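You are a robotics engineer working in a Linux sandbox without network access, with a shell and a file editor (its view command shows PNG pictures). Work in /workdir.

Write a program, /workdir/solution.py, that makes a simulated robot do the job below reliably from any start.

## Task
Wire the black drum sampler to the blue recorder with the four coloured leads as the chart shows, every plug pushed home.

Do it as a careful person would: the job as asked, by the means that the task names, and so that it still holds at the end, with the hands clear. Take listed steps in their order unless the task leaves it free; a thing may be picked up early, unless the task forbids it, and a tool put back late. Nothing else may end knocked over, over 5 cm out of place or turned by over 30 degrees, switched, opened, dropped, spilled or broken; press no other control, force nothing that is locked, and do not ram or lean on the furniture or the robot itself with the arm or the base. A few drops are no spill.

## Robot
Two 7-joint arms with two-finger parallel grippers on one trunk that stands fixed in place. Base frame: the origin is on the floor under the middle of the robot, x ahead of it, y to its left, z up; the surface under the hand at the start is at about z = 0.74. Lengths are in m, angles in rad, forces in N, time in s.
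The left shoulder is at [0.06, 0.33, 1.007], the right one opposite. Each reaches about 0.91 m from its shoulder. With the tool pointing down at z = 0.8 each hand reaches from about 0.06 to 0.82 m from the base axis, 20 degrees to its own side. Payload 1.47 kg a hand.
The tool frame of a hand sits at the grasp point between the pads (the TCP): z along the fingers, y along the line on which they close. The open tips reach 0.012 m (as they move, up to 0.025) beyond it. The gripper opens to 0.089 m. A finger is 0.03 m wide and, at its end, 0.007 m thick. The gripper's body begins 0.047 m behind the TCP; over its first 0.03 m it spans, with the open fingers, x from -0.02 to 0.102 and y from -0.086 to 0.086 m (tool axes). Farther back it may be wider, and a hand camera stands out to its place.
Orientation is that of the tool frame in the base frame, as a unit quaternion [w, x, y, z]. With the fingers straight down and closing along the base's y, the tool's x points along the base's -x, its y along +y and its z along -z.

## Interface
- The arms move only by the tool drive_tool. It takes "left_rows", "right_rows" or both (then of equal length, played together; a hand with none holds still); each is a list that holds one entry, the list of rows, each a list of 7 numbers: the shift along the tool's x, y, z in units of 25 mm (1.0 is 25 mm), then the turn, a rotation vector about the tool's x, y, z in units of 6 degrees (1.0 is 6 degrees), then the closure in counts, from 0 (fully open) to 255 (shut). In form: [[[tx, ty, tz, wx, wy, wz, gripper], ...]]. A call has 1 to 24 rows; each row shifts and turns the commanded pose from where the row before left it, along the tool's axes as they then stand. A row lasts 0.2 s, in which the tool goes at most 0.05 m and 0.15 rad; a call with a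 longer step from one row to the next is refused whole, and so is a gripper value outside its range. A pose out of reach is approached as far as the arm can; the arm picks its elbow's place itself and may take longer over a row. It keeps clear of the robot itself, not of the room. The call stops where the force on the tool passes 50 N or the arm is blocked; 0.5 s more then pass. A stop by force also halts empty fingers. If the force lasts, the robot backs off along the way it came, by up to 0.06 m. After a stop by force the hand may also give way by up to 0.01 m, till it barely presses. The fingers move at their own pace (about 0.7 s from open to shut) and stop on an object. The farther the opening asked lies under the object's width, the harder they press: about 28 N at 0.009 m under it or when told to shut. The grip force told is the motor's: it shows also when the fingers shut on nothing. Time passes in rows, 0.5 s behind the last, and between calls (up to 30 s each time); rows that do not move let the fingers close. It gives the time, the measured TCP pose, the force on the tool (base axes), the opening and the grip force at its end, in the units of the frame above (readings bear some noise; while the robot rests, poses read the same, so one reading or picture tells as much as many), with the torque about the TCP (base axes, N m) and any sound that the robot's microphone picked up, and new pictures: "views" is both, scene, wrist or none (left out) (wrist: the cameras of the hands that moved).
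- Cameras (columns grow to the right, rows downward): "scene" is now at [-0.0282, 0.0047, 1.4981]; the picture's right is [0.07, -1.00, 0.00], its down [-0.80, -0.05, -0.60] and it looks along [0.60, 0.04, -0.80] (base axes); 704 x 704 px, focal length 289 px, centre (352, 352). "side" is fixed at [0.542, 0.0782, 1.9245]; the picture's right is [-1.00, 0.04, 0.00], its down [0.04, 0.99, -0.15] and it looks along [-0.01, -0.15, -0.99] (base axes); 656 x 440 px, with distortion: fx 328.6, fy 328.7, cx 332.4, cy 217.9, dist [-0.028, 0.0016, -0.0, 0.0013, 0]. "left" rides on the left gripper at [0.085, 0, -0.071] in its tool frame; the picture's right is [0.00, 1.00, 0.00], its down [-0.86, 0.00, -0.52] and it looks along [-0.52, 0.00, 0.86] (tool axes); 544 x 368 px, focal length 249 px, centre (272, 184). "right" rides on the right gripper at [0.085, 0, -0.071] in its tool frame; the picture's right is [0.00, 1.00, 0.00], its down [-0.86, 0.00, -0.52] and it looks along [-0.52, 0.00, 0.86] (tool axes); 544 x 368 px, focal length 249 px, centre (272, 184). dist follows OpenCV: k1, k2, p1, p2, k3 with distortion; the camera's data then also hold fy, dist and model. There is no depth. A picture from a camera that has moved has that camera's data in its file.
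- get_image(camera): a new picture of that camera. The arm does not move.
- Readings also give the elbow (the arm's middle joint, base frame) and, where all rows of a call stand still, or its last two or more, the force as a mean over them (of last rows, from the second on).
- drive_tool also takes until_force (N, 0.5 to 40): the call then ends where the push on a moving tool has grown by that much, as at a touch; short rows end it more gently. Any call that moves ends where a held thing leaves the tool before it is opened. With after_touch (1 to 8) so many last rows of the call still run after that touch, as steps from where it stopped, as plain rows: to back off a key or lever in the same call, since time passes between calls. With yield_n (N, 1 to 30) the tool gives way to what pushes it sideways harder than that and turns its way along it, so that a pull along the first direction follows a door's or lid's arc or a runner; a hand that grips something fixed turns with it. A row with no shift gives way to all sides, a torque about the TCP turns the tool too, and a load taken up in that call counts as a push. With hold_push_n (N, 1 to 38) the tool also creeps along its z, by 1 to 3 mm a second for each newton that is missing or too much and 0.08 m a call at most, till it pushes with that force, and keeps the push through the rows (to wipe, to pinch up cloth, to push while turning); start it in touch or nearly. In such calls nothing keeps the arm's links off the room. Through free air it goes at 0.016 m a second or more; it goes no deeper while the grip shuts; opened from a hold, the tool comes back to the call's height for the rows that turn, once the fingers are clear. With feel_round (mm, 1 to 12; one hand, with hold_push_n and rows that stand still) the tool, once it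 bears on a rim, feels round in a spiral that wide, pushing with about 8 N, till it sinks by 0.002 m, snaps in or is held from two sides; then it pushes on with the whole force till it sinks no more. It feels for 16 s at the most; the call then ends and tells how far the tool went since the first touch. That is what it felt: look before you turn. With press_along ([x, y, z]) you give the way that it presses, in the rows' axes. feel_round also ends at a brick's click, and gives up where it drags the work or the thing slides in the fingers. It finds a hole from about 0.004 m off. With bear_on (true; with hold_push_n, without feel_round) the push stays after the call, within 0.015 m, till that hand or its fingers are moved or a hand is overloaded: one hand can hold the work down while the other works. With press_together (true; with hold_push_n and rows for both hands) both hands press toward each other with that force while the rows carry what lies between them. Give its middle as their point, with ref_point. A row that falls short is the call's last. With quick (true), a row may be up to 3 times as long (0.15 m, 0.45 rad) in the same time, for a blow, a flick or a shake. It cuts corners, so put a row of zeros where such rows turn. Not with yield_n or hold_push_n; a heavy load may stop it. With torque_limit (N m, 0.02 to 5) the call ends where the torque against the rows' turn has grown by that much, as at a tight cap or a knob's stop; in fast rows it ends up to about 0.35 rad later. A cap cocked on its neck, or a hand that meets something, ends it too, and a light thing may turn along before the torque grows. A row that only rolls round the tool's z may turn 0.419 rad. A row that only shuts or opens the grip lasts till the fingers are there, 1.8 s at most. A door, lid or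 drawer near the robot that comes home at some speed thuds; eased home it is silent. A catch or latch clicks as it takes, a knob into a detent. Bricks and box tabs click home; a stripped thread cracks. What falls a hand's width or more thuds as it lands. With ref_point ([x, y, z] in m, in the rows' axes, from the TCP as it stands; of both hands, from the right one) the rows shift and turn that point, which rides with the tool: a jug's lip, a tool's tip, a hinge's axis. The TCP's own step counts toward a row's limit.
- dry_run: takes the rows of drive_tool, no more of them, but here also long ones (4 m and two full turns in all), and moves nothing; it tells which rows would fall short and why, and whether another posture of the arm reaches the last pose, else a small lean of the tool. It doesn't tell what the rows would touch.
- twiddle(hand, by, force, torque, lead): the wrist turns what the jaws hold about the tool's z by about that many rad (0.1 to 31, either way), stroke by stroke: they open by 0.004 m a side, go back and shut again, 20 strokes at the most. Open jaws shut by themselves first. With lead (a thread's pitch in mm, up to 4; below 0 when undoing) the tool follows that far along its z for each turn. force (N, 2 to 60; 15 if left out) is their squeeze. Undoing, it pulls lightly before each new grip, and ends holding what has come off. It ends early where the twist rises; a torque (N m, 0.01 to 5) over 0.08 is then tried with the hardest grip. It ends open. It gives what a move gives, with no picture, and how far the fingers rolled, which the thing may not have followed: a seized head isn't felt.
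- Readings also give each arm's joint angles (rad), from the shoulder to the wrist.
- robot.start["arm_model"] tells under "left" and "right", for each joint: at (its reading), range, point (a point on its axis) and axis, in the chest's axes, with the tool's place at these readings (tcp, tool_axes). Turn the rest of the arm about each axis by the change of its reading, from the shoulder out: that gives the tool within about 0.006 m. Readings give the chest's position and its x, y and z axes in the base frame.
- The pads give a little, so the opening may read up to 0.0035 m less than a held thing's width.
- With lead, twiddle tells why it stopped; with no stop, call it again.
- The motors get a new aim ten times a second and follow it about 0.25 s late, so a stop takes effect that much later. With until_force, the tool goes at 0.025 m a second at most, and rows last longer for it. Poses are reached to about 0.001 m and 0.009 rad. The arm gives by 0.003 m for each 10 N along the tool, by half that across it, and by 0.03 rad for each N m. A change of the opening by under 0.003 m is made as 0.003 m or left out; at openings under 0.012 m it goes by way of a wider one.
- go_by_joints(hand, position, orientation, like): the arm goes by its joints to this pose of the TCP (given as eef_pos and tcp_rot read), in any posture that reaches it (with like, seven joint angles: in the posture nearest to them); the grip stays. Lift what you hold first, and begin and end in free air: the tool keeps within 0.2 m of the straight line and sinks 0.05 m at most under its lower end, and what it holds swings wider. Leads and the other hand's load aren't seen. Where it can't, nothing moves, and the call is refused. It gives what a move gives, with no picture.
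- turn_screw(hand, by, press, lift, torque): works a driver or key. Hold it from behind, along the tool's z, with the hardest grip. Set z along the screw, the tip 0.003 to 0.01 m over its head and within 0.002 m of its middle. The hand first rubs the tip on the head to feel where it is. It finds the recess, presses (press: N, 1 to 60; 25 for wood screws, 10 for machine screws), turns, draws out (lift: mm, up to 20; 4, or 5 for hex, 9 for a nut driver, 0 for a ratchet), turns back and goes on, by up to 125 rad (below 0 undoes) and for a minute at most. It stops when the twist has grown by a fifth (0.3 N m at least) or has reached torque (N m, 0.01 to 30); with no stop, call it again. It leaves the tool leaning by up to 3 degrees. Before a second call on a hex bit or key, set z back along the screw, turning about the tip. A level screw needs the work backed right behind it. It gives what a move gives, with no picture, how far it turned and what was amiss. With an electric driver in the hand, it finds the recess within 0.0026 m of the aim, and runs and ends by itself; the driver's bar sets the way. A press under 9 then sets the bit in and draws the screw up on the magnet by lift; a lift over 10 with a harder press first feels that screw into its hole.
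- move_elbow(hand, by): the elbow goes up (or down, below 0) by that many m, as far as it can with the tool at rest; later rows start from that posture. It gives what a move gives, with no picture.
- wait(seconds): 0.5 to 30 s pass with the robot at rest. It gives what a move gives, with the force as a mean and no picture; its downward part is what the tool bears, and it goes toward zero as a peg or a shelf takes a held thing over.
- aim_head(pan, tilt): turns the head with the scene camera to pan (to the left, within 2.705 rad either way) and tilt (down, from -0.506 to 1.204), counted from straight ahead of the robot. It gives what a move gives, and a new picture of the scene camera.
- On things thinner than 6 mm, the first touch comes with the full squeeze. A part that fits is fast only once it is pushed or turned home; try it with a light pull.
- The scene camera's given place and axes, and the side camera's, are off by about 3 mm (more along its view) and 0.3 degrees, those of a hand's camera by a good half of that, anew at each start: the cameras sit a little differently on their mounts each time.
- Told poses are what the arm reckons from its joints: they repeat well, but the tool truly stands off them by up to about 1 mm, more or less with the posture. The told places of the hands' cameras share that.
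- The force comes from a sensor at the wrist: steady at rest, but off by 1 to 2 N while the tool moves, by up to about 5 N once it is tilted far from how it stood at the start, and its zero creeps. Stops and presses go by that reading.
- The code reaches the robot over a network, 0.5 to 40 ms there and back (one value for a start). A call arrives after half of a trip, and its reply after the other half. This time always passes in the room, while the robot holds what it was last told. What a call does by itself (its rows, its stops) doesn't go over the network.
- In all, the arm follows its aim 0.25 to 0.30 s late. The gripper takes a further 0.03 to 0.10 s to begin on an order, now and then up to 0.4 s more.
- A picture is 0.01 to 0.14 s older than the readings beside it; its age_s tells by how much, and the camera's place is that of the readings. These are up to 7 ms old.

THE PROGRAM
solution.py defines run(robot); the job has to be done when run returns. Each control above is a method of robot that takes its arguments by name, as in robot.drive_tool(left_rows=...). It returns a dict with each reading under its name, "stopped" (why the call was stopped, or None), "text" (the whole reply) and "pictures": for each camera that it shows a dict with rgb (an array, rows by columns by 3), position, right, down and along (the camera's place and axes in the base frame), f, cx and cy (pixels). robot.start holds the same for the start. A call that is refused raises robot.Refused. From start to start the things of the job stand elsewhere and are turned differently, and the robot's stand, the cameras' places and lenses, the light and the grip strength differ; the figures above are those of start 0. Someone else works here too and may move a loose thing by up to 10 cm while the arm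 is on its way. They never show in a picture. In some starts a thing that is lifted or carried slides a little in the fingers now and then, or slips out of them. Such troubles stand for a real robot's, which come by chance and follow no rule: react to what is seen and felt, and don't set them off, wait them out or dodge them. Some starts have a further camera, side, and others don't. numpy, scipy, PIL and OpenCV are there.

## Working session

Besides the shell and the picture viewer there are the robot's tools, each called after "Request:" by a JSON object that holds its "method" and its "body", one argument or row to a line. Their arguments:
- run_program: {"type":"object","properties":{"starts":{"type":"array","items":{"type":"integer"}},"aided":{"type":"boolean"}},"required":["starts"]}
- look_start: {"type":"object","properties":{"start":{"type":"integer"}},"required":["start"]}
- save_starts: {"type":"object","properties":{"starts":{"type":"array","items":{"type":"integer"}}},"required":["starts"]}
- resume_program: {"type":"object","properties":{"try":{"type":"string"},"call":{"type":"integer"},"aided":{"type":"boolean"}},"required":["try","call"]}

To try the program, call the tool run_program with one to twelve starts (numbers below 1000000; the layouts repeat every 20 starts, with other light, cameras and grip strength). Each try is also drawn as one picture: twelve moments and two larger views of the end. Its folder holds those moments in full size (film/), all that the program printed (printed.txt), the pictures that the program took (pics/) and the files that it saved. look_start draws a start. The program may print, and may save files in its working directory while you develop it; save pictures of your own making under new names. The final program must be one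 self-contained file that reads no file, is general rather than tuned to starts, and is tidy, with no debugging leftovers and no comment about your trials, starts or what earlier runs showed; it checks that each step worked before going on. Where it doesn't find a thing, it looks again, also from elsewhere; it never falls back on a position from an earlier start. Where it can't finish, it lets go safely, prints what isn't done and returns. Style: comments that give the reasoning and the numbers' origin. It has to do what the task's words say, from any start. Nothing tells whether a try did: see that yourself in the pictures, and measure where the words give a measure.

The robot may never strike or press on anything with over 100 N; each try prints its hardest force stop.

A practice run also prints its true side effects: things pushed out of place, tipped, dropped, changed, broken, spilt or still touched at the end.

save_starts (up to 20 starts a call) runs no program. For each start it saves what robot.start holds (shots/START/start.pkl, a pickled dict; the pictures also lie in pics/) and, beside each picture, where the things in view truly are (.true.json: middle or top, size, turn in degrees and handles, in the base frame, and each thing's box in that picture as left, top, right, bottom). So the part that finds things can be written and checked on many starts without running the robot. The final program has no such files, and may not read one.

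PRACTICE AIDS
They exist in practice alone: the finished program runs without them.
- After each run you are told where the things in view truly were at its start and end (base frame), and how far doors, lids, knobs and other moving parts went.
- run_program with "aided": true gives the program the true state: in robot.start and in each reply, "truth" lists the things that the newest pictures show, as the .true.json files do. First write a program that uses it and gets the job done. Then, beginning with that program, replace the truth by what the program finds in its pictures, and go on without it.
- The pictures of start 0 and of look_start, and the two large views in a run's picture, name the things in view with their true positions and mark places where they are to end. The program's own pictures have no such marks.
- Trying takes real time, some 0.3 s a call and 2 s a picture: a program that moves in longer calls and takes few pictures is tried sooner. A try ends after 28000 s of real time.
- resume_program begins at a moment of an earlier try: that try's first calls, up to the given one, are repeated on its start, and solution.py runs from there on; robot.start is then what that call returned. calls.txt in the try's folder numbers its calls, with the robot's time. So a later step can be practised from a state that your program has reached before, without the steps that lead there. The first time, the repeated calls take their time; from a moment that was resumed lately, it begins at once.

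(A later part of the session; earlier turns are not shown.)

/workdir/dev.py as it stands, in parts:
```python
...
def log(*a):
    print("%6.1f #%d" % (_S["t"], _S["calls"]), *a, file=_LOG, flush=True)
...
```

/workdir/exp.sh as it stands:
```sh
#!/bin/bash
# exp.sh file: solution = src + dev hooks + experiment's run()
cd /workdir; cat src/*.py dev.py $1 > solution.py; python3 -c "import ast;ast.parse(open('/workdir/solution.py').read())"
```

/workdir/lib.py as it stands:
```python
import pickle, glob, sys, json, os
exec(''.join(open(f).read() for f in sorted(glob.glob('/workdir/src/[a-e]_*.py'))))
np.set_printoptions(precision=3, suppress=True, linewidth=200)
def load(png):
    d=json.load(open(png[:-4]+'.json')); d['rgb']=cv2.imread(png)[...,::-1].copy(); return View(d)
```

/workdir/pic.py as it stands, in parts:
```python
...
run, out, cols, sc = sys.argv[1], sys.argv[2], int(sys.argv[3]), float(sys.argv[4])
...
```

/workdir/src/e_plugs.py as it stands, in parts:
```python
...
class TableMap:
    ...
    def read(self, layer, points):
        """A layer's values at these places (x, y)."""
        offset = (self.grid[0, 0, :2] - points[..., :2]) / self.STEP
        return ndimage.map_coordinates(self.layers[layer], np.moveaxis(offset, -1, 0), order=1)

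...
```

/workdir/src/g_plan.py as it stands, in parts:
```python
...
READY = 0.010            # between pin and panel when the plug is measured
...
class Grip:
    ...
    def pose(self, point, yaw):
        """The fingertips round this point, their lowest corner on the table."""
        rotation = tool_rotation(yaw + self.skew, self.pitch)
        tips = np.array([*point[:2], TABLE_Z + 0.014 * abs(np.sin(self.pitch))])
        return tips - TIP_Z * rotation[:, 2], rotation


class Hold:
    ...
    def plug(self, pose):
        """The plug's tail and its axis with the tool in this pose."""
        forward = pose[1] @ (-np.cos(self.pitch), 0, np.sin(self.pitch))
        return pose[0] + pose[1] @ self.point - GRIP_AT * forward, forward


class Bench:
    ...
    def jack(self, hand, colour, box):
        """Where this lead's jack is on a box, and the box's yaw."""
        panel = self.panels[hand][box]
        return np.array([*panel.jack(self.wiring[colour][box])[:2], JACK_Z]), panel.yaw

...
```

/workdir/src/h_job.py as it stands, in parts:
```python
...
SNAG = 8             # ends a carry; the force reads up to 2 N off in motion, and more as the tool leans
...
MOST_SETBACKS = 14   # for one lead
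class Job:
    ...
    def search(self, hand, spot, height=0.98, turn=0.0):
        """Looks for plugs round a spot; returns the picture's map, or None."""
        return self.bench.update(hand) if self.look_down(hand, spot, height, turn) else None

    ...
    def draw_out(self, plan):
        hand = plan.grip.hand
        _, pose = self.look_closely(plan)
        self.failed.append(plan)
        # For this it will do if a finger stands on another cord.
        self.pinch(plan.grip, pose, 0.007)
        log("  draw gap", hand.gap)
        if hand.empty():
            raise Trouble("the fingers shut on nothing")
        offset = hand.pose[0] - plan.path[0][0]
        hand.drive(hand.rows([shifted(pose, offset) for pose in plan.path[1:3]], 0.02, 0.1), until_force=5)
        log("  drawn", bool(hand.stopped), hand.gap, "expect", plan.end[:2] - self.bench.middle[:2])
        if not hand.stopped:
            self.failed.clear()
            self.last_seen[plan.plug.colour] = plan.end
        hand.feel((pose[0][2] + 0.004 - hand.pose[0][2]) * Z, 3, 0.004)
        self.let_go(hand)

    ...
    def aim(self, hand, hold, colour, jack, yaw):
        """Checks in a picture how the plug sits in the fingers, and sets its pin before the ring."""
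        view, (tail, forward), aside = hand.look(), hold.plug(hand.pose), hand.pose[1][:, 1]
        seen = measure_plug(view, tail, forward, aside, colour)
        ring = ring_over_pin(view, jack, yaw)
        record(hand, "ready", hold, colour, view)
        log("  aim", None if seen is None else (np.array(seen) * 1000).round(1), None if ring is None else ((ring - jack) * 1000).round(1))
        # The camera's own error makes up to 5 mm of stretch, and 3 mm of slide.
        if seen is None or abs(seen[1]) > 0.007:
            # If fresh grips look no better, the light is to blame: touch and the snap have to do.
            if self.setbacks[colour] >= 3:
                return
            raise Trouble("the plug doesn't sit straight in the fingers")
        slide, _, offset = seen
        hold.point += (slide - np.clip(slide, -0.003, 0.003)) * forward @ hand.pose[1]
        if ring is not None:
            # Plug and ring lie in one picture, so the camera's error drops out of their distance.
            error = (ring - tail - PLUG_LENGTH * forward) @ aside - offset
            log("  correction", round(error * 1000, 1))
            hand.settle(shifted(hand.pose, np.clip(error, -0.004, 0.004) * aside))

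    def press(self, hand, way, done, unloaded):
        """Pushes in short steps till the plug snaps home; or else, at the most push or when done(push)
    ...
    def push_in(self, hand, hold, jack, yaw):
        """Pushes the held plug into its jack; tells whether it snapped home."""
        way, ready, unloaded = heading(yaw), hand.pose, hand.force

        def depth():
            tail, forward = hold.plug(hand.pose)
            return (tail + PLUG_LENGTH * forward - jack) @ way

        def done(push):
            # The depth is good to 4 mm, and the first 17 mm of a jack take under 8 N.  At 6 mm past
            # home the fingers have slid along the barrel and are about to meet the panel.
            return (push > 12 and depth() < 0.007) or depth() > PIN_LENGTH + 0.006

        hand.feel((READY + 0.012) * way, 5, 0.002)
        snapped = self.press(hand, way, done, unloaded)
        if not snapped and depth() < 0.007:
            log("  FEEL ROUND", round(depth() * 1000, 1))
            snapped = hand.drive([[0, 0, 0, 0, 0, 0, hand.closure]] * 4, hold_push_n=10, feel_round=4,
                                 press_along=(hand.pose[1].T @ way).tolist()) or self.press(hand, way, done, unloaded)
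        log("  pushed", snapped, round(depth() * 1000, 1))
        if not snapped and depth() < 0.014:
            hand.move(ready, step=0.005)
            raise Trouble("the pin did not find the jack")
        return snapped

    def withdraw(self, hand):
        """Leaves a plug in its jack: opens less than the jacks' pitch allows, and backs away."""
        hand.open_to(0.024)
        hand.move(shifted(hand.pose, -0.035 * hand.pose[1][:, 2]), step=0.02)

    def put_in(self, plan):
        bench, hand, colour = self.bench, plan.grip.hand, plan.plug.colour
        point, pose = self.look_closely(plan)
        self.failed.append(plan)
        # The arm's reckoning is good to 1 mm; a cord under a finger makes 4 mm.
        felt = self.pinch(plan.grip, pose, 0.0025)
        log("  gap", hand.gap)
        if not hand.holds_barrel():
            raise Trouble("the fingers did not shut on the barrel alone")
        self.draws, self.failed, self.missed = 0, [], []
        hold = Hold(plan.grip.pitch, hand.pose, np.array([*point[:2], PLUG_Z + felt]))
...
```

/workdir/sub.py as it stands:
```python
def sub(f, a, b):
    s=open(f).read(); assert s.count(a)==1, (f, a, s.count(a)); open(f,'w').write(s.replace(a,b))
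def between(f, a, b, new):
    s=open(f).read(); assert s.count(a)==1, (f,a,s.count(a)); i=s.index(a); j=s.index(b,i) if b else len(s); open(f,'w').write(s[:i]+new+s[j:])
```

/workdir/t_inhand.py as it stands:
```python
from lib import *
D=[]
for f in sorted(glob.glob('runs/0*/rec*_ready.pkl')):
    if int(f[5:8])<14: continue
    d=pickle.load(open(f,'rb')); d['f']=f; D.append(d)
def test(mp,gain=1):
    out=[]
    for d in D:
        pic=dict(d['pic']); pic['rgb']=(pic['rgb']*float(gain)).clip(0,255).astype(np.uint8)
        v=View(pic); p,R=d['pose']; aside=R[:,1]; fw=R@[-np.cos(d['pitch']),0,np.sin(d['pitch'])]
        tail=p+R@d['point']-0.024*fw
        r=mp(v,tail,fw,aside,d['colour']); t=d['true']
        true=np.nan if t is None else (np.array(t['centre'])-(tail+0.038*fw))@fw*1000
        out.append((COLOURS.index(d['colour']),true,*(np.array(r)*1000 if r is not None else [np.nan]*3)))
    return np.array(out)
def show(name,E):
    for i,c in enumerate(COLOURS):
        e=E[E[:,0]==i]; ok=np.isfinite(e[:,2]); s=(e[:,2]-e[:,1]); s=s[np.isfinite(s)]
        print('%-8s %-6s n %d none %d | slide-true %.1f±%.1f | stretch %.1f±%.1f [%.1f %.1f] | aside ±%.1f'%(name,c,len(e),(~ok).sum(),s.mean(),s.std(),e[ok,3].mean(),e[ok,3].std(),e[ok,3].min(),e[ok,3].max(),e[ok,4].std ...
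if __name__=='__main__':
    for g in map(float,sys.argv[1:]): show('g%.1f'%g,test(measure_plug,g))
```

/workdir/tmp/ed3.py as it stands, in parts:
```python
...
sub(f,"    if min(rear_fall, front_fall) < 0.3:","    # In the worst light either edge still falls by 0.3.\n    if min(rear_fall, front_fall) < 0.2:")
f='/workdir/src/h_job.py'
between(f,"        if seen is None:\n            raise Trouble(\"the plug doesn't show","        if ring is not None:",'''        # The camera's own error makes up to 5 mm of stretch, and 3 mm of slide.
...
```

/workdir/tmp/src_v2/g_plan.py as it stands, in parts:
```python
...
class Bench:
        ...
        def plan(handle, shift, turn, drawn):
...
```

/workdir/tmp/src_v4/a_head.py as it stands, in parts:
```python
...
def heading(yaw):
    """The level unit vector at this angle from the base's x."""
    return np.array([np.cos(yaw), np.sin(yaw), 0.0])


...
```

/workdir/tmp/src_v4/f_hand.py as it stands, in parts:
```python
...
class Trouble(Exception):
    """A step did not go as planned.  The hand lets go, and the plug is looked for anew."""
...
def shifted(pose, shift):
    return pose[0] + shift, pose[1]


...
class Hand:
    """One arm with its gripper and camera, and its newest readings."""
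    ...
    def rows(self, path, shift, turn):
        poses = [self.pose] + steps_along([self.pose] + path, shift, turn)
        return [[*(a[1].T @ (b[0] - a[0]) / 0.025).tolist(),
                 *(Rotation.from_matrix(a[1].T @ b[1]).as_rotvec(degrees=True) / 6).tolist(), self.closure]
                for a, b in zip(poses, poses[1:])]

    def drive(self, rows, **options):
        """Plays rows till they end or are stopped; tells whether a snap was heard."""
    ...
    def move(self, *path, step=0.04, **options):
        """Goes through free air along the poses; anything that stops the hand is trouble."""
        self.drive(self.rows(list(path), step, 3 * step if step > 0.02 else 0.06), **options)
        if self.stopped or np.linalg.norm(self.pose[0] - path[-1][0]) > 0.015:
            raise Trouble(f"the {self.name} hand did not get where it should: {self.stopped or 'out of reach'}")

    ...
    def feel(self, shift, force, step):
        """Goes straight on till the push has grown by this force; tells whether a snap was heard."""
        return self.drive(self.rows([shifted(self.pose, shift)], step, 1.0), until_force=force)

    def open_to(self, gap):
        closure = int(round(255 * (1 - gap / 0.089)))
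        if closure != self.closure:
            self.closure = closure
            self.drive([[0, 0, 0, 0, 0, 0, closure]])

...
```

```bash
cd /workdir && for s in 6 9; do for f in runs/026_start$s/rec*; do python3 -c "
import pickle,sys; d=pickle.load(open('$f','rb')); t=d['true']
if t and abs(t['tilt']-90)>3: print('$f',t['tilt'])"; done; done; grep -A45 "FORCED DROP 9" runs/026_start6/log.txt | cut -c1-130; echo; grep -vE "push [0-9-]|seen-true|clutter|ready true|correction|felt table at [01]|  gap|snap" runs/026_start5/log.txt | sed -n '/FORCED/,$p' | cut -c1-150
```

```text
runs/026_start6/rec08_ready.pkl 106
runs/026_start9/rec02_ready.pkl 109
runs/026_start9/rec09_ready.pkl 108
 639.6 #390 FORCED DROP 9 4 [0.428 0.026 0.82 ]
 641.5 #392   gap after 0.0141
 645.0 #397    ready true [0.444, 0.025, 0.782] true-model [ 1.5 -1.3 -3.2] yaw -15.0 tilt 106 gap 0.0141
 645.0 #397   aim [-7.4  2.2  0.3] [ 0.   0.5 -2.5]
 645.0 #397   correction 0.0
 647.3 #398       push 0.5 [ 0.   0.1 -0.1] [438.8  26.4 803.8]
 648.2 #399       push 5.1 [-0.  -0.9  0.3] [438.8  26.6 803.3]
 649.2 #400       push 9.0 [-0.  -0.3  0. ] [439.   26.6 803.4]
 650.2 #401       push 11.1 [ 0.   0.1 -0.3] [439.5  26.3 802.1]
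 651.1 #402       push 14.8 [-0.  -0.3 -0.1] [440.2  26.6 800.8]
 652.3 #403       push 9.1 [ 0.   0.7 -0.4] [440.3  26.5 801.3]
 653.4 #404       push 4.3 [-0.  -0.3  0.2] [440.2  26.3 802.5]
 654.6 #405   FEEL ROUND -2.9
 662.3 #406    > STOP stopped in row 4 (right hand): it sank and bears again, or is held from two sides; the commanded pose is now
 662.3 #406       push 0.5 [0.  0.3 0.8] [449.6  24.4 800.9]
 663.3 #407       push 4.1 [-0.  -0.7  1.1] [450.1  24.4 801.1]
 664.2 #408       push 7.7 [-0.  -1.3  1.3] [451.3  24.6 800.3]
 665.2 #409       push 9.7 [0.  0.1 0.3] [451.8  24.4 799.6]
 666.1 #410       push 12.7 [-0.  -1.8  0. ] [453.   24.5 798.8]
 667.1 #411       push 14.8 [-0.  -1.7  0.6] [454.9  24.8 799.2]
 668.0 #412       push 16.4 [-0.  -0.4  1.1] [456.9  24.6 799.2]
 669.0 #413       push 17.3 [-0.  -1.3  1.3] [459.3  24.7 800.3]
 670.0 #414       push 18.3 [-0.  -0.2  1.8] [461.3  24.9 800.9]
 670.9 #415       push 17.4 [-0.  -0.1  2.3] [464.9  25.3 802. ]
 671.9 #416       push 14.0 [0.  0.3 3. ] [470.5  25.1 803.6]
 672.8 #417       push 18.5 [-0.  -1.1  3.5] [471.1  25.  804.1]
 673.8 #418       push 23.1 [-0.  -2.3  2.9] [471.3  25.1 804.2]
 674.7 #419       push 25.9 [-0.  -1.4  1.8] [471.5  25.  804.3]
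 675.7 #420       push 26.1 [0.  0.9 0.3] [473.4  24.8 804.3]
 676.6 #421       push 30.5 [-0.  -0.8  0.8] [473.6  24.8 804.3]
 677.6 #422       push 36.3 [-0.  -3.3  1.6] [473.7  24.8 804.3]
 678.5 #423       push 40.1 [-0.  -2.   0.1] [473.8  24.8 804.2]
 679.5 #424       push 45.3 [-0.  -3.9  2.9] [473.8  24.8 804.2]
 680.7 #425       push 37.7 [0.  2.5 0.1] [473.8  24.8 804.2]
 681.8 #426       push 30.8 [0.  3.7 0.1] [473.8  24.8 804.2]
 683.0 #427       push 23.9 [0.  4.9 0. ] [473.8  24.8 804.2]
 684.1 #428       push 19.0 [0.  2.5 0. ] [473.9  25.  805.3]
 685.3 #429       push 13.9 [0.  1.9 0.3] [473.7  24.1 806.8]
 686.4 #430       push 9.5 [0.  1.  0.2] [473.6  23.9 807.3]
 687.6 #431       push 4.3 [0.  0.5 0.1] [473.9  23.1 809.2]
 688.7 #432   pushed False 30.4
 698.0 #440   PRESS HOME yellow sampler 0.008 gap 0.0
 698.0 #440 TROUBLE yellow the plug has come out of its jack
 718.0 #451 TROUBLE yellow no way was found to take the plug
 722.8 #454 yellow sampler Draw h 0.045 right at [-0.057  0.111] 1.39 skew 0.7 pitch 0 along -0.077 
 730.7 #457   clutter 0.042 0.084

 243.2 #154 FORCED DROP 3 3 [ 0.447 -0.044  0.839]
 245.1 #156 TROUBLE yellow the plug has slipped
 259.7 #165 yellow recorder Insertion i 0.045 right at [ 0.055 -0.297] -0.19 skew 0 pitch 0 along 0.024 0.0
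 300.4 #185   aim [-1.7 -0.6  2.3] [ 0.   0.8 -3.7]
 316.9 #200   pushed True 27.9
 331.5 #211 TROUBLE yellow no way was found to take the plug
 345.5 #223 yellow sampler Draw h 0.045 right at [-0.058 -0.06 ] -0.14 skew 3.14 pitch 0 along -0.106 
 349.3 #225   moved
 358.2 #235 yellow sampler Draw h 0.045 right at [-0.058 -0.06 ] -0.13 skew 3.14 pitch 0 along -0.117 
 372.5 #243   draw gap 0.0036
 386.9 #244   drawn False 0.0036 expect [ 0.066 -0.308]
 401.0 #252 yellow sampler Insertion i 0.045 right at [-0.016 -0.333] -0.55 skew 0 pitch 0 along 0.024 0.0
 443.9 #266   aim [-2.8 -6.8  2.1] [ 0.   0.5 -5.3]
 453.9 #275   FEEL ROUND 0.7
 459.2 #276    > STOP stopped in row 4 (right hand): it sank and bears again, or is held from two sides; the commanded pose is now the measured one
 485.9 #302   pushed False 33.2
 494.1 #308   PRESS HOME yellow sampler 0.008 gap 0.0
 494.1 #308 TROUBLE yellow the plug has come out of its jack
 509.9 #317 yellow sampler Draw d 0.045 left at [-0.063  0.097] -0.01 skew 0 pitch 0 along -0.031 
 522.3 #325   draw gap 0.0036
 527.2 #326   drawn False 0.0036 expect [-0.103  0.095]
 541.4 #334 yellow sampler Insertion i 0.045 left at [-0.104  0.104] 0.19 skew 0 pitch 0 along 0.024 0.0
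 562.0 #348 FORCED DROP 6 3 [0.416 0.127 0.836]
 563.0 #349    > drive_tool heard: thud
 563.9 #350 TROUBLE yellow the plug has slipped
 578.1 #359 yellow sampler Insertion i 0.045 left at [-0.113  0.112] 0.28 skew 0 pitch 0 along 0.024 0.0
 587.6 #365   felt table at -0.1 True
 600.7 #375   aim [0.7 0.7 0. ] [ 0.  -1.   0.5]
 613.3 #386   pushed True 30.8
 619.1 #391 white recorder Insertion i 0.045 right at [-0.107 -0.364] -1.18 skew 0 pitch 0 along 0.024 0.0
 623.5 #394   moved
 628.3 #397 white recorder Insertion i 0.045 left at [-0.05  -0.193] 0.52 skew 0.4 pitch 0.14 along 0.024 0.0
 634.4 #400   moved
 637.0 #401    > drive_tool left hand out of reach, approached as far as the arm can: row 6 (row 6: the arm is stretched; short by 0.034 m and 0.0 rad
 640.9 #403 white recorder Insertion i 0.045 right at [-0.159 -0.224] -0.7 skew 0 pitch 0 along 0.024 0.0
 669.1 #420   aim [-2.6 -2.   2.1] [ 0.   0.8 -3.7]
 685.6 #435   pushed True 28.5
 695.1 #444 white sampler Draw d 1 right at [-0.133 -0.083] -0.64 skew 0 pitch 0 along 0.024 
 705.0 #449   felt table at 8.7 True
 705.0 #449 TROUBLE white the fingers did not get down to the table
 719.7 #457 white sampler Draw h 0.045 right at [-0.126 -0.082] -0.75 skew 3.14 pitch 0 along -0.076 
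 742.9 #459   moved
 745.5 #463 white sampler Draw h 0.045 right at [-0.125 -0.083] -0.74 skew 3.14 pitch 0 along -0.084 
 768.1 #465   moved
 771.0 #469 white sampler Draw h 0.045 right at [-0.126 -0.082] -0.74 skew 0 pitch 0 along -0.010 
 805.9 #480   draw gap 0.0036
 817.0 #481   drawn True 0.0036 expect [ 0.024 -0.221]
 827.8 #484   HOOKED [ 0.447 -0.25   0.89 ] [ 0.3  5.2 -4.1]
 836.5 #492 white sampler Insertion i 1 right at [-0.125 -0.09 ] -0.63 skew 0 pitch 0 along 0.024 0.0
 849.2 #501   felt table at 5.4 True
 849.2 #501 TROUBLE white the fingers did not get down to the table
 863.1 #509 white sampler Draw h 0.045 right at [-0.124 -0.087] -0.6 skew 0 pitch 0 along -0.030 
 903.4 #519   draw gap 0.0039
 912.2 #520   drawn True 0.0039 expect [-0.03  -0.326]
 933.1 #530 white sampler Draw d 0.045 left at [-0.117 -0.11 ] 0.22 skew 0 pitch 0 along -0.037 
 947.2 #538   draw gap 0.0039
 952.0 #539   drawn True 0.0039 expect [-0.115 -0.149]
 971.8 #548 white sampler Draw d 0.045 right at [-0.116 -0.107] 0.22 skew 0 pitch 0 along -0.029 
 975.7 #550   moved
 986.1 #556 white sampler Draw d 0.045 left at [-0.116 -0.107] 0.22 skew 0 pitch 0 along -0.044 
 999.6 #563   felt table at -0.1 True
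1001.5 #565   draw gap 0.0039
1006.7 #566   drawn True 0.0039 expect [-0.121 -0.146]
1026.4 #575 white sampler Draw d 0.045 right at [-0.12 -0.11] 0.24 skew 3.14 pitch 0 along -0.045 
1042.2 #584   draw gap 0.0039
1047.5 #585   drawn True 0.0039 expect [-0.12 -0.15]
1062.7 #591 red sampler Insertion i 0.045 left at [0.119 0.42 ] 0.34 skew 0 pitch 0 along 0.024 0.0
1075.0 #598   felt table at -0.1 True
1104.7 #609   aim [0.1 1.5 0. ] [ 0.  -1.   0.2]
1117.5 #620   pushed True 30.9
1126.5 #629 red recorder Insertion i 0.045 left at [-0.058  0.256] 0.92 skew 0 pitch 0 along 0.024 0.0
1136.8 #635   felt table at -0.1 True
1165.5 #643   aim [-1.1  0.1  0.3] [ 0.  -0.8 -0.7]
1180.3 #656   pushed True 31.0
1192.7 #665 white sampler Draw d 0.045 right at [-0.112 -0.12 ] -0.04 skew 0 pitch 0 along -0.031 
1196.4 #667   moved
1196.4 #668 white sampler Draw d 0.045 right at [-0.112 -0.12 ] 0.08 skew 0 pitch 0 along -0.046 
1209.1 #676   draw gap 0.0036
1214.1 #677   drawn False 0.0036 expect [-0.105 -0.159]
1228.9 #685 white sampler Draw d 0.045 right at [-0.109 -0.118] 0.4 skew 0 pitch 0 along -0.032 
1234.4 #687   moved
1234.4 #688 white sampler Draw d 0.045 right at [-0.105 -0.117] 0.38 skew 0 pitch 0 along -0.047 
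1248.5 #696   draw gap 0.0033
1253.0 #697   drawn True 0.0033 expect [-0.107 -0.187]
1267.7 #705 white sampler Insertion i 1 right at [-0.109 -0.119] 0.4 skew 0 pitch 0 along 0.024 0.0
1299.8 #718 TROUBLE white the right hand did not get where it should: stopped in row 5 (right hand): the force on the tool changed by as much as was a
1314.2 #727 white sampler Draw d 0.045 right at [-0.12 -0.1 ] 0.22 skew 0 pitch 0 along -0.031 
1317.7 #729   moved
1317.7 #730 white sampler Draw d 0.045 right at [-0.118 -0.098] 0.28 skew 0 pitch 0 along -0.046 
1329.9 #738   draw gap 0.0036
1334.9 #739   drawn False 0.0036 expect [-0.103 -0.135]
1349.5 #747 white sampler Draw d 0.045 right at [-0.112 -0.103] 0.5 skew 0 pitch 0 along -0.031 
1354.9 #749   moved
1362.4 #752 white sampler Draw d 0.045 left at [-0.109 -0.101] 0.54 skew 0 pitch 0 along -0.061 
1378.7 #762   draw gap 0.0039
1383.5 #763   drawn True 0.0039 expect [-0.126 -0.169]
1403.3 #772 white sampler Insertion i 1 right at [-0.132 -0.097] 0.77 skew 0 pitch 0 along 0.024 0.0
1413.8 #779   felt table at 5.1 True
1413.8 #779 TROUBLE white the fingers did not get down to the table
1429.6 #787 white sampler Draw d 0.045 right at [-0.131 -0.096] 0.75 skew 3.14 pitch 0 along -0.070 
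1446.2 #798   draw gap 0.0036
1451.2 #799   drawn False 0.0036 expect [-0.143 -0.134]
1466.2 #807 white sampler Insertion i 0.045 right at [-0.164 -0.126] 1.0 skew 0 pitch 0 along 0.024 0.0
1470.0 #809   moved
1479.7 #815 inspect sampler {'r': -1.3, 'y': -1.1, 'g': -1.3}
1487.1 #820 inspect recorder {'r': 2.3, 'y': 2.6, 'g': 2.3, 'w': 2.6}
1492.4 #822 END
```

```bash
cd /workdir && grep "ready true" runs/026_start5/log.txt | cut -c1-140; python3 t_aim.py tmp/m.png 026_start6:08 026_start6:07 026_start9:02 026_start9:09 026_start5:04 026_start5:03
```

```text
  82.7 #59    ready true [0.491, 0.086, 0.785] true-model [-2.3 -1.3  0.4] yaw 0.0 tilt 90 gap 0.0135
 186.4 #121    ready true [0.49, -0.164, 0.787] true-model [-4.  -0.3  1.7] yaw 0.0 tilt 87 gap 0.0135
 300.4 #185    ready true [0.495, -0.043, 0.785] true-model [ 0.   0.6 -0.1] yaw 0.0 tilt 92 gap 0.0135
 443.9 #266    ready true [0.493, 0.127, 0.785] true-model [-2.6  0.5 -0.4] yaw 222.0 tilt 82 gap 0.0135
 600.7 #375    ready true [0.492, 0.126, 0.785] true-model [-0.7 -1.6  0.2] yaw 0.0 tilt 90 gap 0.0135
 669.1 #420    ready true [0.495, -0.083, 0.784] true-model [ 0.5  0.3 -0.7] yaw 0.0 tilt 90 gap 0.0135
1104.7 #609    ready true [0.493, 0.166, 0.785] true-model [-0.2 -0.9  0.3] yaw 0.0 tilt 91 gap 0.0135
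1165.5 #643    ready true [0.492, -0.124, 0.785] true-model [-2.5 -0.6  0.1] yaw 0.0 tilt 90 gap 0.0141
026_start6:08 yellow [-7.4  2.2  0.3] 0.0141
026_start6:07 yellow [-3.2 -1.6  0.5] 0.0141
026_start9:02 yellow [-5.5  2.9  0.1] 0.014
026_start9:09 red [-6.5  4.9 -1.5] 0.014
026_start5:04 yellow [-2.8 -6.8  2.1] 0.0135
026_start5:03 yellow [-1.7 -0.6  2.3] 0.0135
```

View /workdir/tmp/m.png

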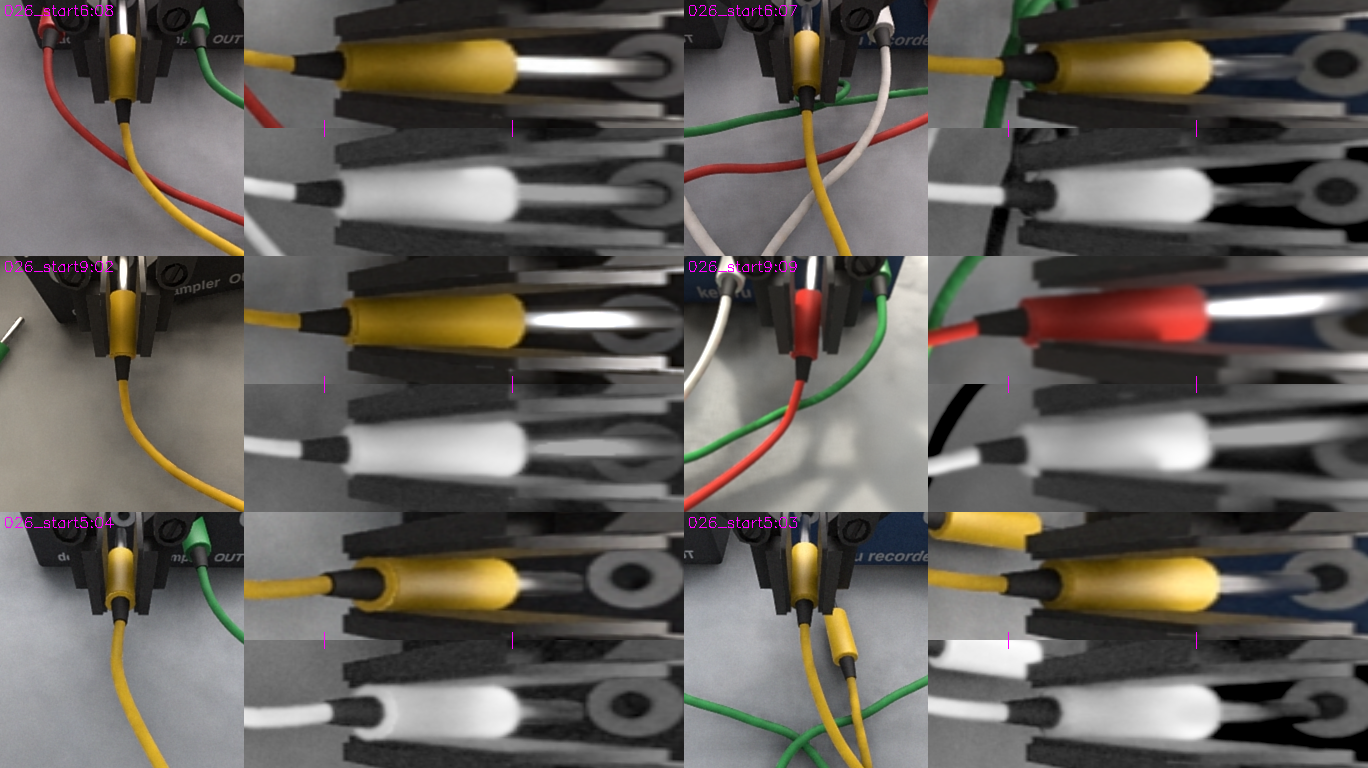

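```bash
cd /workdir && cat > tmp/t_fr.py <<'E'
import glob,re,numpy as np
for f in sorted(glob.glob('runs/02[056]_*/log.txt')+glob.glob('runs/01[4-9]_*/log.txt')):
    L=open(f).read().split('\n')
    for i,l in enumerate(L):
        if 'FEEL ROUND' in l:
            d0=float(l.split()[-1]); P=lambda s:(float(re.search(r'push (\S+)',s).group(1)),float(re.findall(r'\[\s*([-\d.]+)',s)[-1]))
            try: x0=P(L[i-1])[1]
            except Exception: continue
            o=[]
            for m in L[i+1:]:
                if 'pushed' in m: o.append(m.split('pushed')[1]); break
                if ' push ' in m: p,x=P(m); o.append('%.0f:%.0f'%(d0+x-x0,p))
            print(f[5:-8],d0,' '.join(o[:11]+o[-1:]))
E
python3 tmp/t_fr.py | cut -c1-130
cat > tmp/t_ss.py <<'E'
import sys; sys.path.insert(0,'/workdir')
from t_inhand import *
E=test(measure_plug); 
tilt=np.array([np.nan if d['true'] is None else d['true']['tilt'] for d in D])
k=np.polyfit(E[np.isfinite(E[:,2])&~(np.abs(tilt-90)>3),3],E[np.isfinite(E[:,2])&~(np.abs(tilt-90)>3),2],1); print(k)
r=E[:,2]-E[:,3]
print(np.nanpercentile(r,[1,5,50,95,99]))
for i in np.argsort(r):
    if not -4.2<r[i]<2.2 or abs(E[i,3])>3.5 or abs(tilt[i]-90)>2: print(D[i]['f'][5:],'pitch',D[i]['pitch'],'tilt',tilt[i],E[i,1:4].round(1),round(r[i],1))
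E
OMP_NUM_THREADS=1 python3 tmp/t_ss.py
```

```text
017_start13 2.6 21:0 21:7 21:12 22:15 24:15 28:15  True 30.7  True 30.7
017_start7 -0.8 12:1 12:7 12:11 12:14 12:17 12:20 12:24 13:26 15:25 18:24 20:27  False 31.4
025_start42 2.2 19:2 19:6 19:9 19:13 21:14 24:12 28:12  True 26.1  True 26.1
025_start47 5.2 20:1 20:6 20:10 20:13 20:17 20:19 22:18 23:20 24:24 24:27 30:22  True 30.5
025_start47 5.7 23:1 23:8 24:12 24:17 24:19 25:22 26:26 30:21  True 30.2  True 30.2
025_start47 5.2 23:2 23:7 23:13 24:17 24:23 26:24 29:22 31:22 33:25  True 30.5  True 30.5
025_start48 4.9 21:2 21:8 21:14 21:19 23:19 26:19 28:21 31:20  True 31.8  True 31.8
026_start1 4.4 12:0 12:8 12:14 12:20 13:26 13:30 14:34 16:35 23:25 30:16 36:10  True 37.8
026_start1 1.8 21:0 21:5 22:11 23:13 23:15 25:17 28:17  True 31.3  True 31.3
026_start1 2.3 10:2 10:6 11:9 13:11 15:11 21:7 23:9 26:10 29:10 31:11 32:16  False 33.0
026_start5 0.7 7:2 7:7 7:11 7:16 7:18 7:22 8:26 8:30 8:32 8:35 9:38  False 33.2
026_start6 -2.9 7:0 7:4 8:8 9:10 10:13 12:15 14:16 16:17 18:18 22:17 27:14  False 30.4
026_start9 -2.9 8:8 9:10 10:12 12:12 16:11 20:10 23:9 28:7 29:14 29:17 29:22  False 29.5
026_start9 3.7 13:2 14:7 14:10 15:13 16:15 17:19 18:22 21:21 25:20 30:17 33:18  False 32.2
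[ 0.712 -1.228]
[-6.717 -3.57  -1.313  0.406  5.963]
026_start9/rec09_ready.pkl pitch 0 tilt 108.0 [-0.6 -6.5  4.9] -11.4
026_start1/rec08_ready.pkl pitch 0 tilt 113.0 [ 3.9 -5.   4.9] -10.0
026_start6/rec08_ready.pkl pitch 0 tilt 106.0 [ 1.5 -7.4  2.2] -9.6
026_start9/rec02_ready.pkl pitch 0 tilt 109.0 [-1.  -5.5  2.9] -8.4
020_start21/rec07_ready.pkl pitch 0.28 tilt nan [ nan -7.3 -0.7] -6.6
014_start12/rec09_ready.pkl pitch 0 tilt 94.0 [-2.9 -0.8  3.6] -4.4
015_start4/rec11_ready.pkl pitch 0 tilt 90.0 [-1.6 -2.8  1.5] -4.4
025_start48/rec04_ready.pkl pitch 0 tilt nan [ nan -3.   1.2] -4.2
026_start5/rec02_ready.pkl pitch 0 tilt 87.0 [-4.   0.1  0.5] -0.4
020_start25/rec03_ready.pkl pitch 0.28 tilt nan [nan 4.9 4.2] 0.7
026_start1/rec02_ready.pkl pitch 0 tilt 84.0 [-1.4 -3.1 -4.5] 1.3
014_start8/rec11_ready.pkl pitch 0 tilt 90.0 [-1.5  0.4 -2.3] 2.8
026_start5/rec04_ready.pkl pitch 0 tilt 82.0 [-2.6 -2.8 -6.8] 4.0
020_start32/rec03_ready.pkl pitch 0.28 tilt nan [ nan  5.1 -0.8] 5.8
020_start36/rec11_ready.pkl pitch 0 tilt nan [ nan  7.5 -0.8] 8.3
020_start36/rec03_ready.pkl pitch 0 tilt nan [ nan  8.4 -0.6] 8.9
020_start36/rec10_ready.pkl pitch 0 tilt nan [ nan  8.3 -1.3] 9.6
020_start36/rec02_ready.pkl pitch 0 tilt nan [ nan  9.6 -0.9] 10.6
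```

```bash
cd /workdir && python3 - <<'E'
import subprocess,cv2,numpy as np
ims=[]
for r,ts in (('026_start6','718 730.7'),('026_start9','745 903'),('026_start5','695 1267')):
    subprocess.run(f'python3 pic.py {r} tmp/m1.png 2 1.15 {ts}',shell=True); ims.append(cv2.imread('tmp/m1.png'))
cv2.imwrite('tmp/m.png',np.vstack(ims))
E
grep -c "pushed False" runs/0[12]*/log.txt | grep -v ":0"
```

```text
runs/017_start7/log.txt:1
runs/026_start1/log.txt:1
runs/026_start5/log.txt:1
runs/026_start6/log.txt:1
runs/026_start9/log.txt:2
```

View /workdir/tmp/m.png

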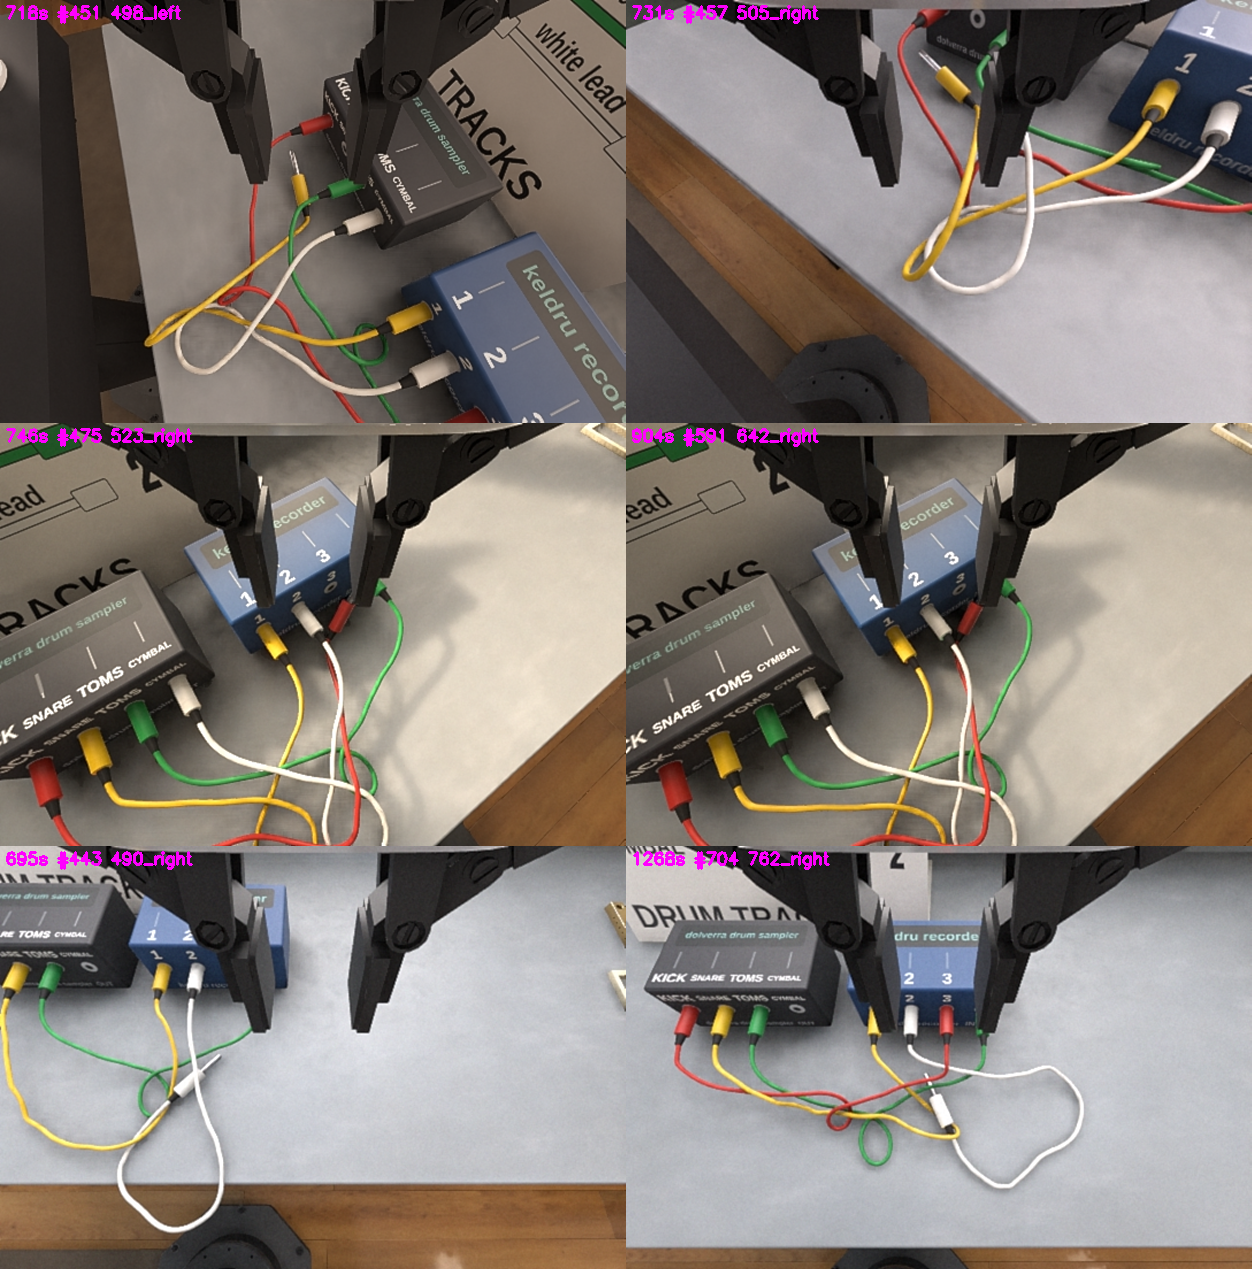

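```bash
cd /workdir && python3 - <<'E'
from sub import *
h='src/h_job.py'
sub(h,'''        # The camera's own error makes up to 5 mm of stretch, and 3 mm of slide.
        if seen is None or abs(seen[1]) > 0.007:
''','''        # The camera's own error makes up to 4 mm of stretch, and about as much slide the same way.
        # A plug that has sagged pin up looks only a little longer, but much farther back.
        if seen is None or abs(seen[1]) > 0.005 or seen[1] - seen[0] > 0.0075:
''')
between(h,'''        hand.feel((READY + 0.012) * way, 5, 0.002)
''','''    def withdraw(self, hand):''','''        hand.feel((READY + 0.012) * way, 5, 0.002)
        snapped = self.press(hand, way, done, unloaded)
        if not snapped and depth() < 0.007:
            log("  FEEL ROUND", round(depth() * 1000, 1))
            snapped = hand.drive([[0, 0, 0, 0, 0, 0, hand.closure]] * 4, hold_push_n=10, feel_round=4,
                                 press_along=(hand.pose[1].T @ way).tolist())
            log("  sunk to", round(depth() * 1000, 1))
            # A pin that has found the hole runs through the easy part at once.  If the hand has gone
            # less far, the plug has only turned in the fingers, and a hard push would lever it out.
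            if not snapped and depth() > 0.016:
                snapped = self.press(hand, way, done, unloaded)
        log("  pushed", snapped, round(depth() * 1000, 1))
        if not snapped and (depth() < 0.016 or not self.held_in_jack(hand, way)):
            hand.move(ready, step=0.005)
            raise Trouble("the pin did not find the jack")
        return snapped

    def held_in_jack(self, hand, way):
        """A pin that is in resists a nudge to the side."""
        start = hand.pose
        hand.feel(0.005 * np.cross(Z, way), 4, 0.001)
        held = bool(hand.stopped)
        log("  NUDGE", held, (hand.pose[0] - start[0]) * 1000, hand.force)
        hand.move(start)
        return held

''')
sub(h,'''        hand.drive(hand.rows([shifted(pose, offset) for pose in plan.path[1:3]], 0.02, 0.1), until_force=5)
''','''        # Under 5 N no plug comes out of its jack.  One that stays caught in another cord is worth some risk of that.
        pull = 5 if self.setbacks[plan.plug.colour] < MOST_SETBACKS / 2 else 10
        hand.drive(hand.rows([shifted(pose, offset) for pose in plan.path[1:3]], 0.02, 0.1), until_force=pull)
''')
E
grep -n "def push_in" -A22 src/h_job.py; grep -E "^ *[0-9]+ " runs/026_start6/calls.txt | sed -n '395,399p'; ls runs/026_start6/state* runs/026_start9/state* runs/026_start5/state* runs/026_start1/state* | tr '\n' ' '; grep -vE "push [0-9-]|seen-true|clutter|ready true|correction|felt table at [01]|  gap|snap" runs/026_start1/log.txt | cut -c1-140 | sed -n '/FORCED DROP [6-9]/,$p' | head -40; grep -n "STOP" runs/026_start1/log.txt | cut -c1-220
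```

```text
301:    def push_in(self, hand, hold, jack, yaw):
302-        """Pushes the held plug into its jack; tells whether it snapped home."""
303-        way, ready, unloaded = heading(yaw), hand.pose, hand.force
304-
305-        def depth():
306-            tail, forward = hold.plug(hand.pose)
307-            return (tail + PLUG_LENGTH * forward - jack) @ way
308-
309-        def done(push):
310-            # The depth is good to 4 mm, and the first 17 mm of a jack take under 8 N.  At 6 mm past
311-            # home the fingers have slid along the barrel and are about to meet the panel.
312-            return (push > 12 and depth() < 0.007) or depth() > PIN_LENGTH + 0.006
313-
314-        hand.feel((READY + 0.012) * way, 5, 0.002)
315-        snapped = self.press(hand, way, done, unloaded)
316-        if not snapped and depth() < 0.007:
317-            log("  FEEL ROUND", round(depth() * 1000, 1))
318-            snapped = hand.drive([[0, 0, 0, 0, 0, 0, hand.closure]] * 4, hold_push_n=10, feel_round=4,
319-                                 press_along=(hand.pose[1].T @ way).tolist())
320-            log("  sunk to", round(depth() * 1000, 1))
321-            # A pin that has found the hole runs through the easy part at once.  If the hand has gone
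322-            # less far, the plug has only turned in the fingers, and a hard push would lever it out.
323-            if not snapped and depth() > 0.016:
395 644.2 s drive_tool
396 645.0 s drive_tool
397 645.0 s get_image
398 647.3 s drive_tool
399 648.2 s drive_tool
runs/026_start1/state0038.pkl runs/026_start1/state0078.pkl runs/026_start1/state0103.pkl runs/026_start1/state0120.pkl runs/026_start1/state0161.pkl runs/026_start1/state0197.pkl runs/026_start1/state0211.pkl runs/026_start1/state0228.pkl runs/026_start1/state0269.pkl runs/026_start1/state0299.pkl runs/026_start1/state0343.pkl runs/026_start1/state0378.pkl runs/026_start1/state0447.pkl runs/026_start1/state0465.pkl runs/026_start1/state0482.pkl runs/026_start1/state0574.pkl runs/026_start1/state0589.pkl runs/026_start1/state0609.pkl runs/026_start5/state0038.pkl runs/026_start5/state0077.pkl runs/026_start5/state0096.pkl runs/026_start5/state0140.pkl runs/026_start5/state0160.pkl runs/026_start5/state0204.pkl runs/026_start5/state0213.pkl runs/026_start5/state0225.pkl runs/026_start5/state0247.pkl runs/026_start5/state0312.pkl runs/026_start5/state0329.pkl runs/026_start5/state0354.pkl runs/026_start5/state0390.pkl runs/026_start5/state0394.pkl runs/026_start5/state0400.pkl runs/026_start5/state0439.pkl runs/026_start5/state0452.pkl runs/026_start5/state0459.pkl runs/026_start5/state0465.pkl runs/026_start5/state0487.pkl runs/026_start5/state0504.pkl runs/026_start5/state0523.pkl runs/026_start5/state0542.pkl runs/026_start5/state0550.pkl runs/026_start5/state0569.pkl runs/026_start5/state0588.pkl runs/026_start5/state0624.pkl runs/026_start5/state0660.pkl runs/026_start5/state0667.pkl runs/026_start5/state0680.pkl runs/026_start5/state0687.pkl runs/026_start5/state0700.pkl runs/026_start5/state0722.pkl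 runs/026_start5/state0729.pkl runs/026_start5/state0742.pkl runs/026_start5/state0749.pkl runs/026_start5/state0766.pkl runs/026_start5/state0782.pkl runs/026_start5/state0802.pkl runs/026_start6/state0038.pkl runs/026_start6/state0078.pkl runs/026_start6/state0123.pkl runs/026_start6/state0135.pkl runs/026_start6/state0152.pkl runs/026_start6/state0193.pkl runs/026_start6/state0216.pkl runs/026_start6/state0256.pkl runs/026_start6/state0292.pkl runs/026_start6/state0331.pkl runs/026_start6/state0370.pkl runs/026_start6/state0444.pkl runs/026_start6/state0453.pkl runs/026_start6/state0457.pkl runs/026_start6/state0464.pkl runs/026_start6/state0472.pkl runs/026_start6/state0479.pkl runs/026_start6/state0484.pkl runs/026_start6/state0489.pkl runs/026_start6/state0497.pkl runs/026_start6/state0504.pkl runs/026_start6/state0509.pkl runs/026_start6/state0517.pkl runs/026_start6/state0524.pkl runs/026_start9/state0038.pkl runs/026_start9/state0069.pkl runs/026_start9/state0135.pkl runs/026_start9/state0179.pkl runs/026_start9/state0222.pkl runs/026_start9/state0260.pkl runs/026_start9/state0293.pkl runs/026_start9/state0326.pkl runs/026_start9/state0364.pkl runs/026_start9/state0430.pkl runs/026_start9/state0477.pkl runs/026_start9/state0522.pkl runs/026_start9/state0567.pkl runs/026_start9/state0583.pkl runs/026_start9/state0593.pkl runs/026_start9/state0614.pkl runs/026_start9/state0624.pkl runs/026_start9/state0645.pkl runs/026_start9/state0693.pkl runs/026_start9/state0712.pkl runs/026_start9/state0722.pkl runs/026_start9/state0744.pkl runs/026_start9/state0774.pkl runs/026_start9/state0793.pkl runs/026_start9/state0810.pkl  688.5 #394 FORCED DROP 9 3 [0.518 0.048 0.834]
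 697.2 #402   aim [-5.   4.9  1.5] None
 705.9 #409   FEEL ROUND 2.3
 713.4 #410    > STOP stopped in row 4 (right hand): it sank and bears again, or is held from two sides; the commanded pose is now the measu
 729.4 #426    > STOP stopped in row 2 (right hand): the force on the tool passed its limit at 51 N (the readings are from after the stop); 
 741.2 #437   pushed False 33.0
 749.1 #443   PRESS HOME white sampler 0.008 gap 0.0
 749.1 #443 TROUBLE white the plug has come out of its jack
 776.4 #463 TROUBLE white no way was found to take the plug
 796.6 #480 TROUBLE white no way was found to take the plug
 889.7 #559 white sampler Draw h 0.045 right at [-0.198 -0.085] -3.14 skew 0 pitch 0 along 0.008 
 903.7 #570   draw gap 0.0041
 920.1 #571   drawn True 0.0041 expect [-0.098 -0.398]
 933.6 #579 white sampler Draw d 1 right at [-0.091 -0.105] 0.84 skew 0 pitch 0.4 along 0.024 
 944.9 #586   felt table at 9.5 True
 944.9 #586 TROUBLE white the fingers did not get down to the table
 958.8 #594 white sampler Draw d 0.045 right at [-0.091 -0.105] 0.88 skew 3.14 pitch 0.14 along -0.020 
 975.3 #605   draw gap 0.0032
 980.3 #606   drawn False 0.0032 expect [-0.118 -0.134]
 995.6 #614 white sampler Insertion i 0.045 right at [-0.113 -0.125] 0.73 skew 0 pitch 0 along 0.024 0.0
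1024.7 #628   aim [-3.5 -1.8  1.8] [ 0.   0.5 -2. ]
1038.5 #640   pushed True 29.9
1050.3 #647 inspect sampler {'r': 0.4, 'y': 0.4, 'g': -0.5, 'w': -0.5}
1059.5 #653 inspect recorder {'r': -0.2, 'y': 0.1, 'g': 0.1, 'w': -0.2}
1063.8 #655 END
50: 238.0 #145    > STOP stopped in row 4 (right hand): it sank and bears again, or is held from two sides; the commanded pose is now the measured one
147: 565.4 #331    > STOP stopped in row 4 (left hand): it sank and bears again, or is held from two sides; the commanded pose is now the measured one
192: 713.4 #410    > STOP stopped in row 4 (right hand): it sank and bears again, or is held from two sides; the commanded pose is now the measured one
209: 729.4 #426    > STOP stopped in row 2 (right hand): the force on the tool passed its limit at 51 N (the readings are from after the stop); the commanded pose is now the measured one
```

```bash
cd /workdir && python3 - <<'E'
from sub import *
h='src/h_job.py'
sub(h,'return (push > 12 and depth() < 0.007) or','return (push > 12 and depth() < 0.012) or')
sub(h,'if not snapped and depth() < 0.007:','if not snapped and depth() < 0.012:')
E
cat > tmp/e_nudge.py <<'E'

# experiment: carry 1 tilted plug without the picture check; carry 2 press ends early; carry 3 nudge in free air
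_move = Hand.move; _put_in = Job.put_in; _aim = Job.aim; _press = Job.press; _next = Job.next_lead; _push_in = Job.push_in
_D = {"n": 0, "on": False, "k": 0, "early": False}
def _pi(self, plan):
    _D["k"] = 0; _D["on"] = True
    try: _put_in(self, plan)
    finally: _D["on"] = False
def _mv(self, *path, **kw):
    carrying = _D["on"] and kw.get("until_force") == SNAG
    if carrying:
        _D["k"] += 1
        if _D["k"] == 1: _D["n"] += 1
    _move(self, *path, **kw)
    if carrying and _D["n"] == 1 and _D["k"] == 4:
        log("FORCED TILT"); self.open_to(0.017); self.open_to(0.0); log("  gap after", self.gap)
def _am(self, *a):
    try: _aim(self, *a)
    except Trouble:
        log("  (picture check would have caught it)")
        if _D["n"] != 1: raise
def _pr(self, hand, way, done, unloaded):
    if _D["n"] == 2 and not _D["early"]:
        _D["early"] = True; log("FORCED EARLY END")
        return _press(self, hand, way, lambda p: p > 7 or done(p), unloaded)
    return _press(self, hand, way, done, unloaded)
def _pu(self, hand, hold, jack, yaw):
    if _D["n"] == 3: log("FORCED FREE NUDGE"); self.held_in_jack(hand, heading(yaw))
    return _push_in(self, hand, hold, jack, yaw)
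Job.put_in = _pi; Hand.move = _mv; Job.aim = _am; Job.press = _pr; Job.push_in = _pu
Job.next_lead = lambda self: None if _D["n"] >= 3 and len(self.bench.home) >= 2 else _next(self)
E
./exp.sh tmp/e_nudge.py
```

```text
(no output)
```

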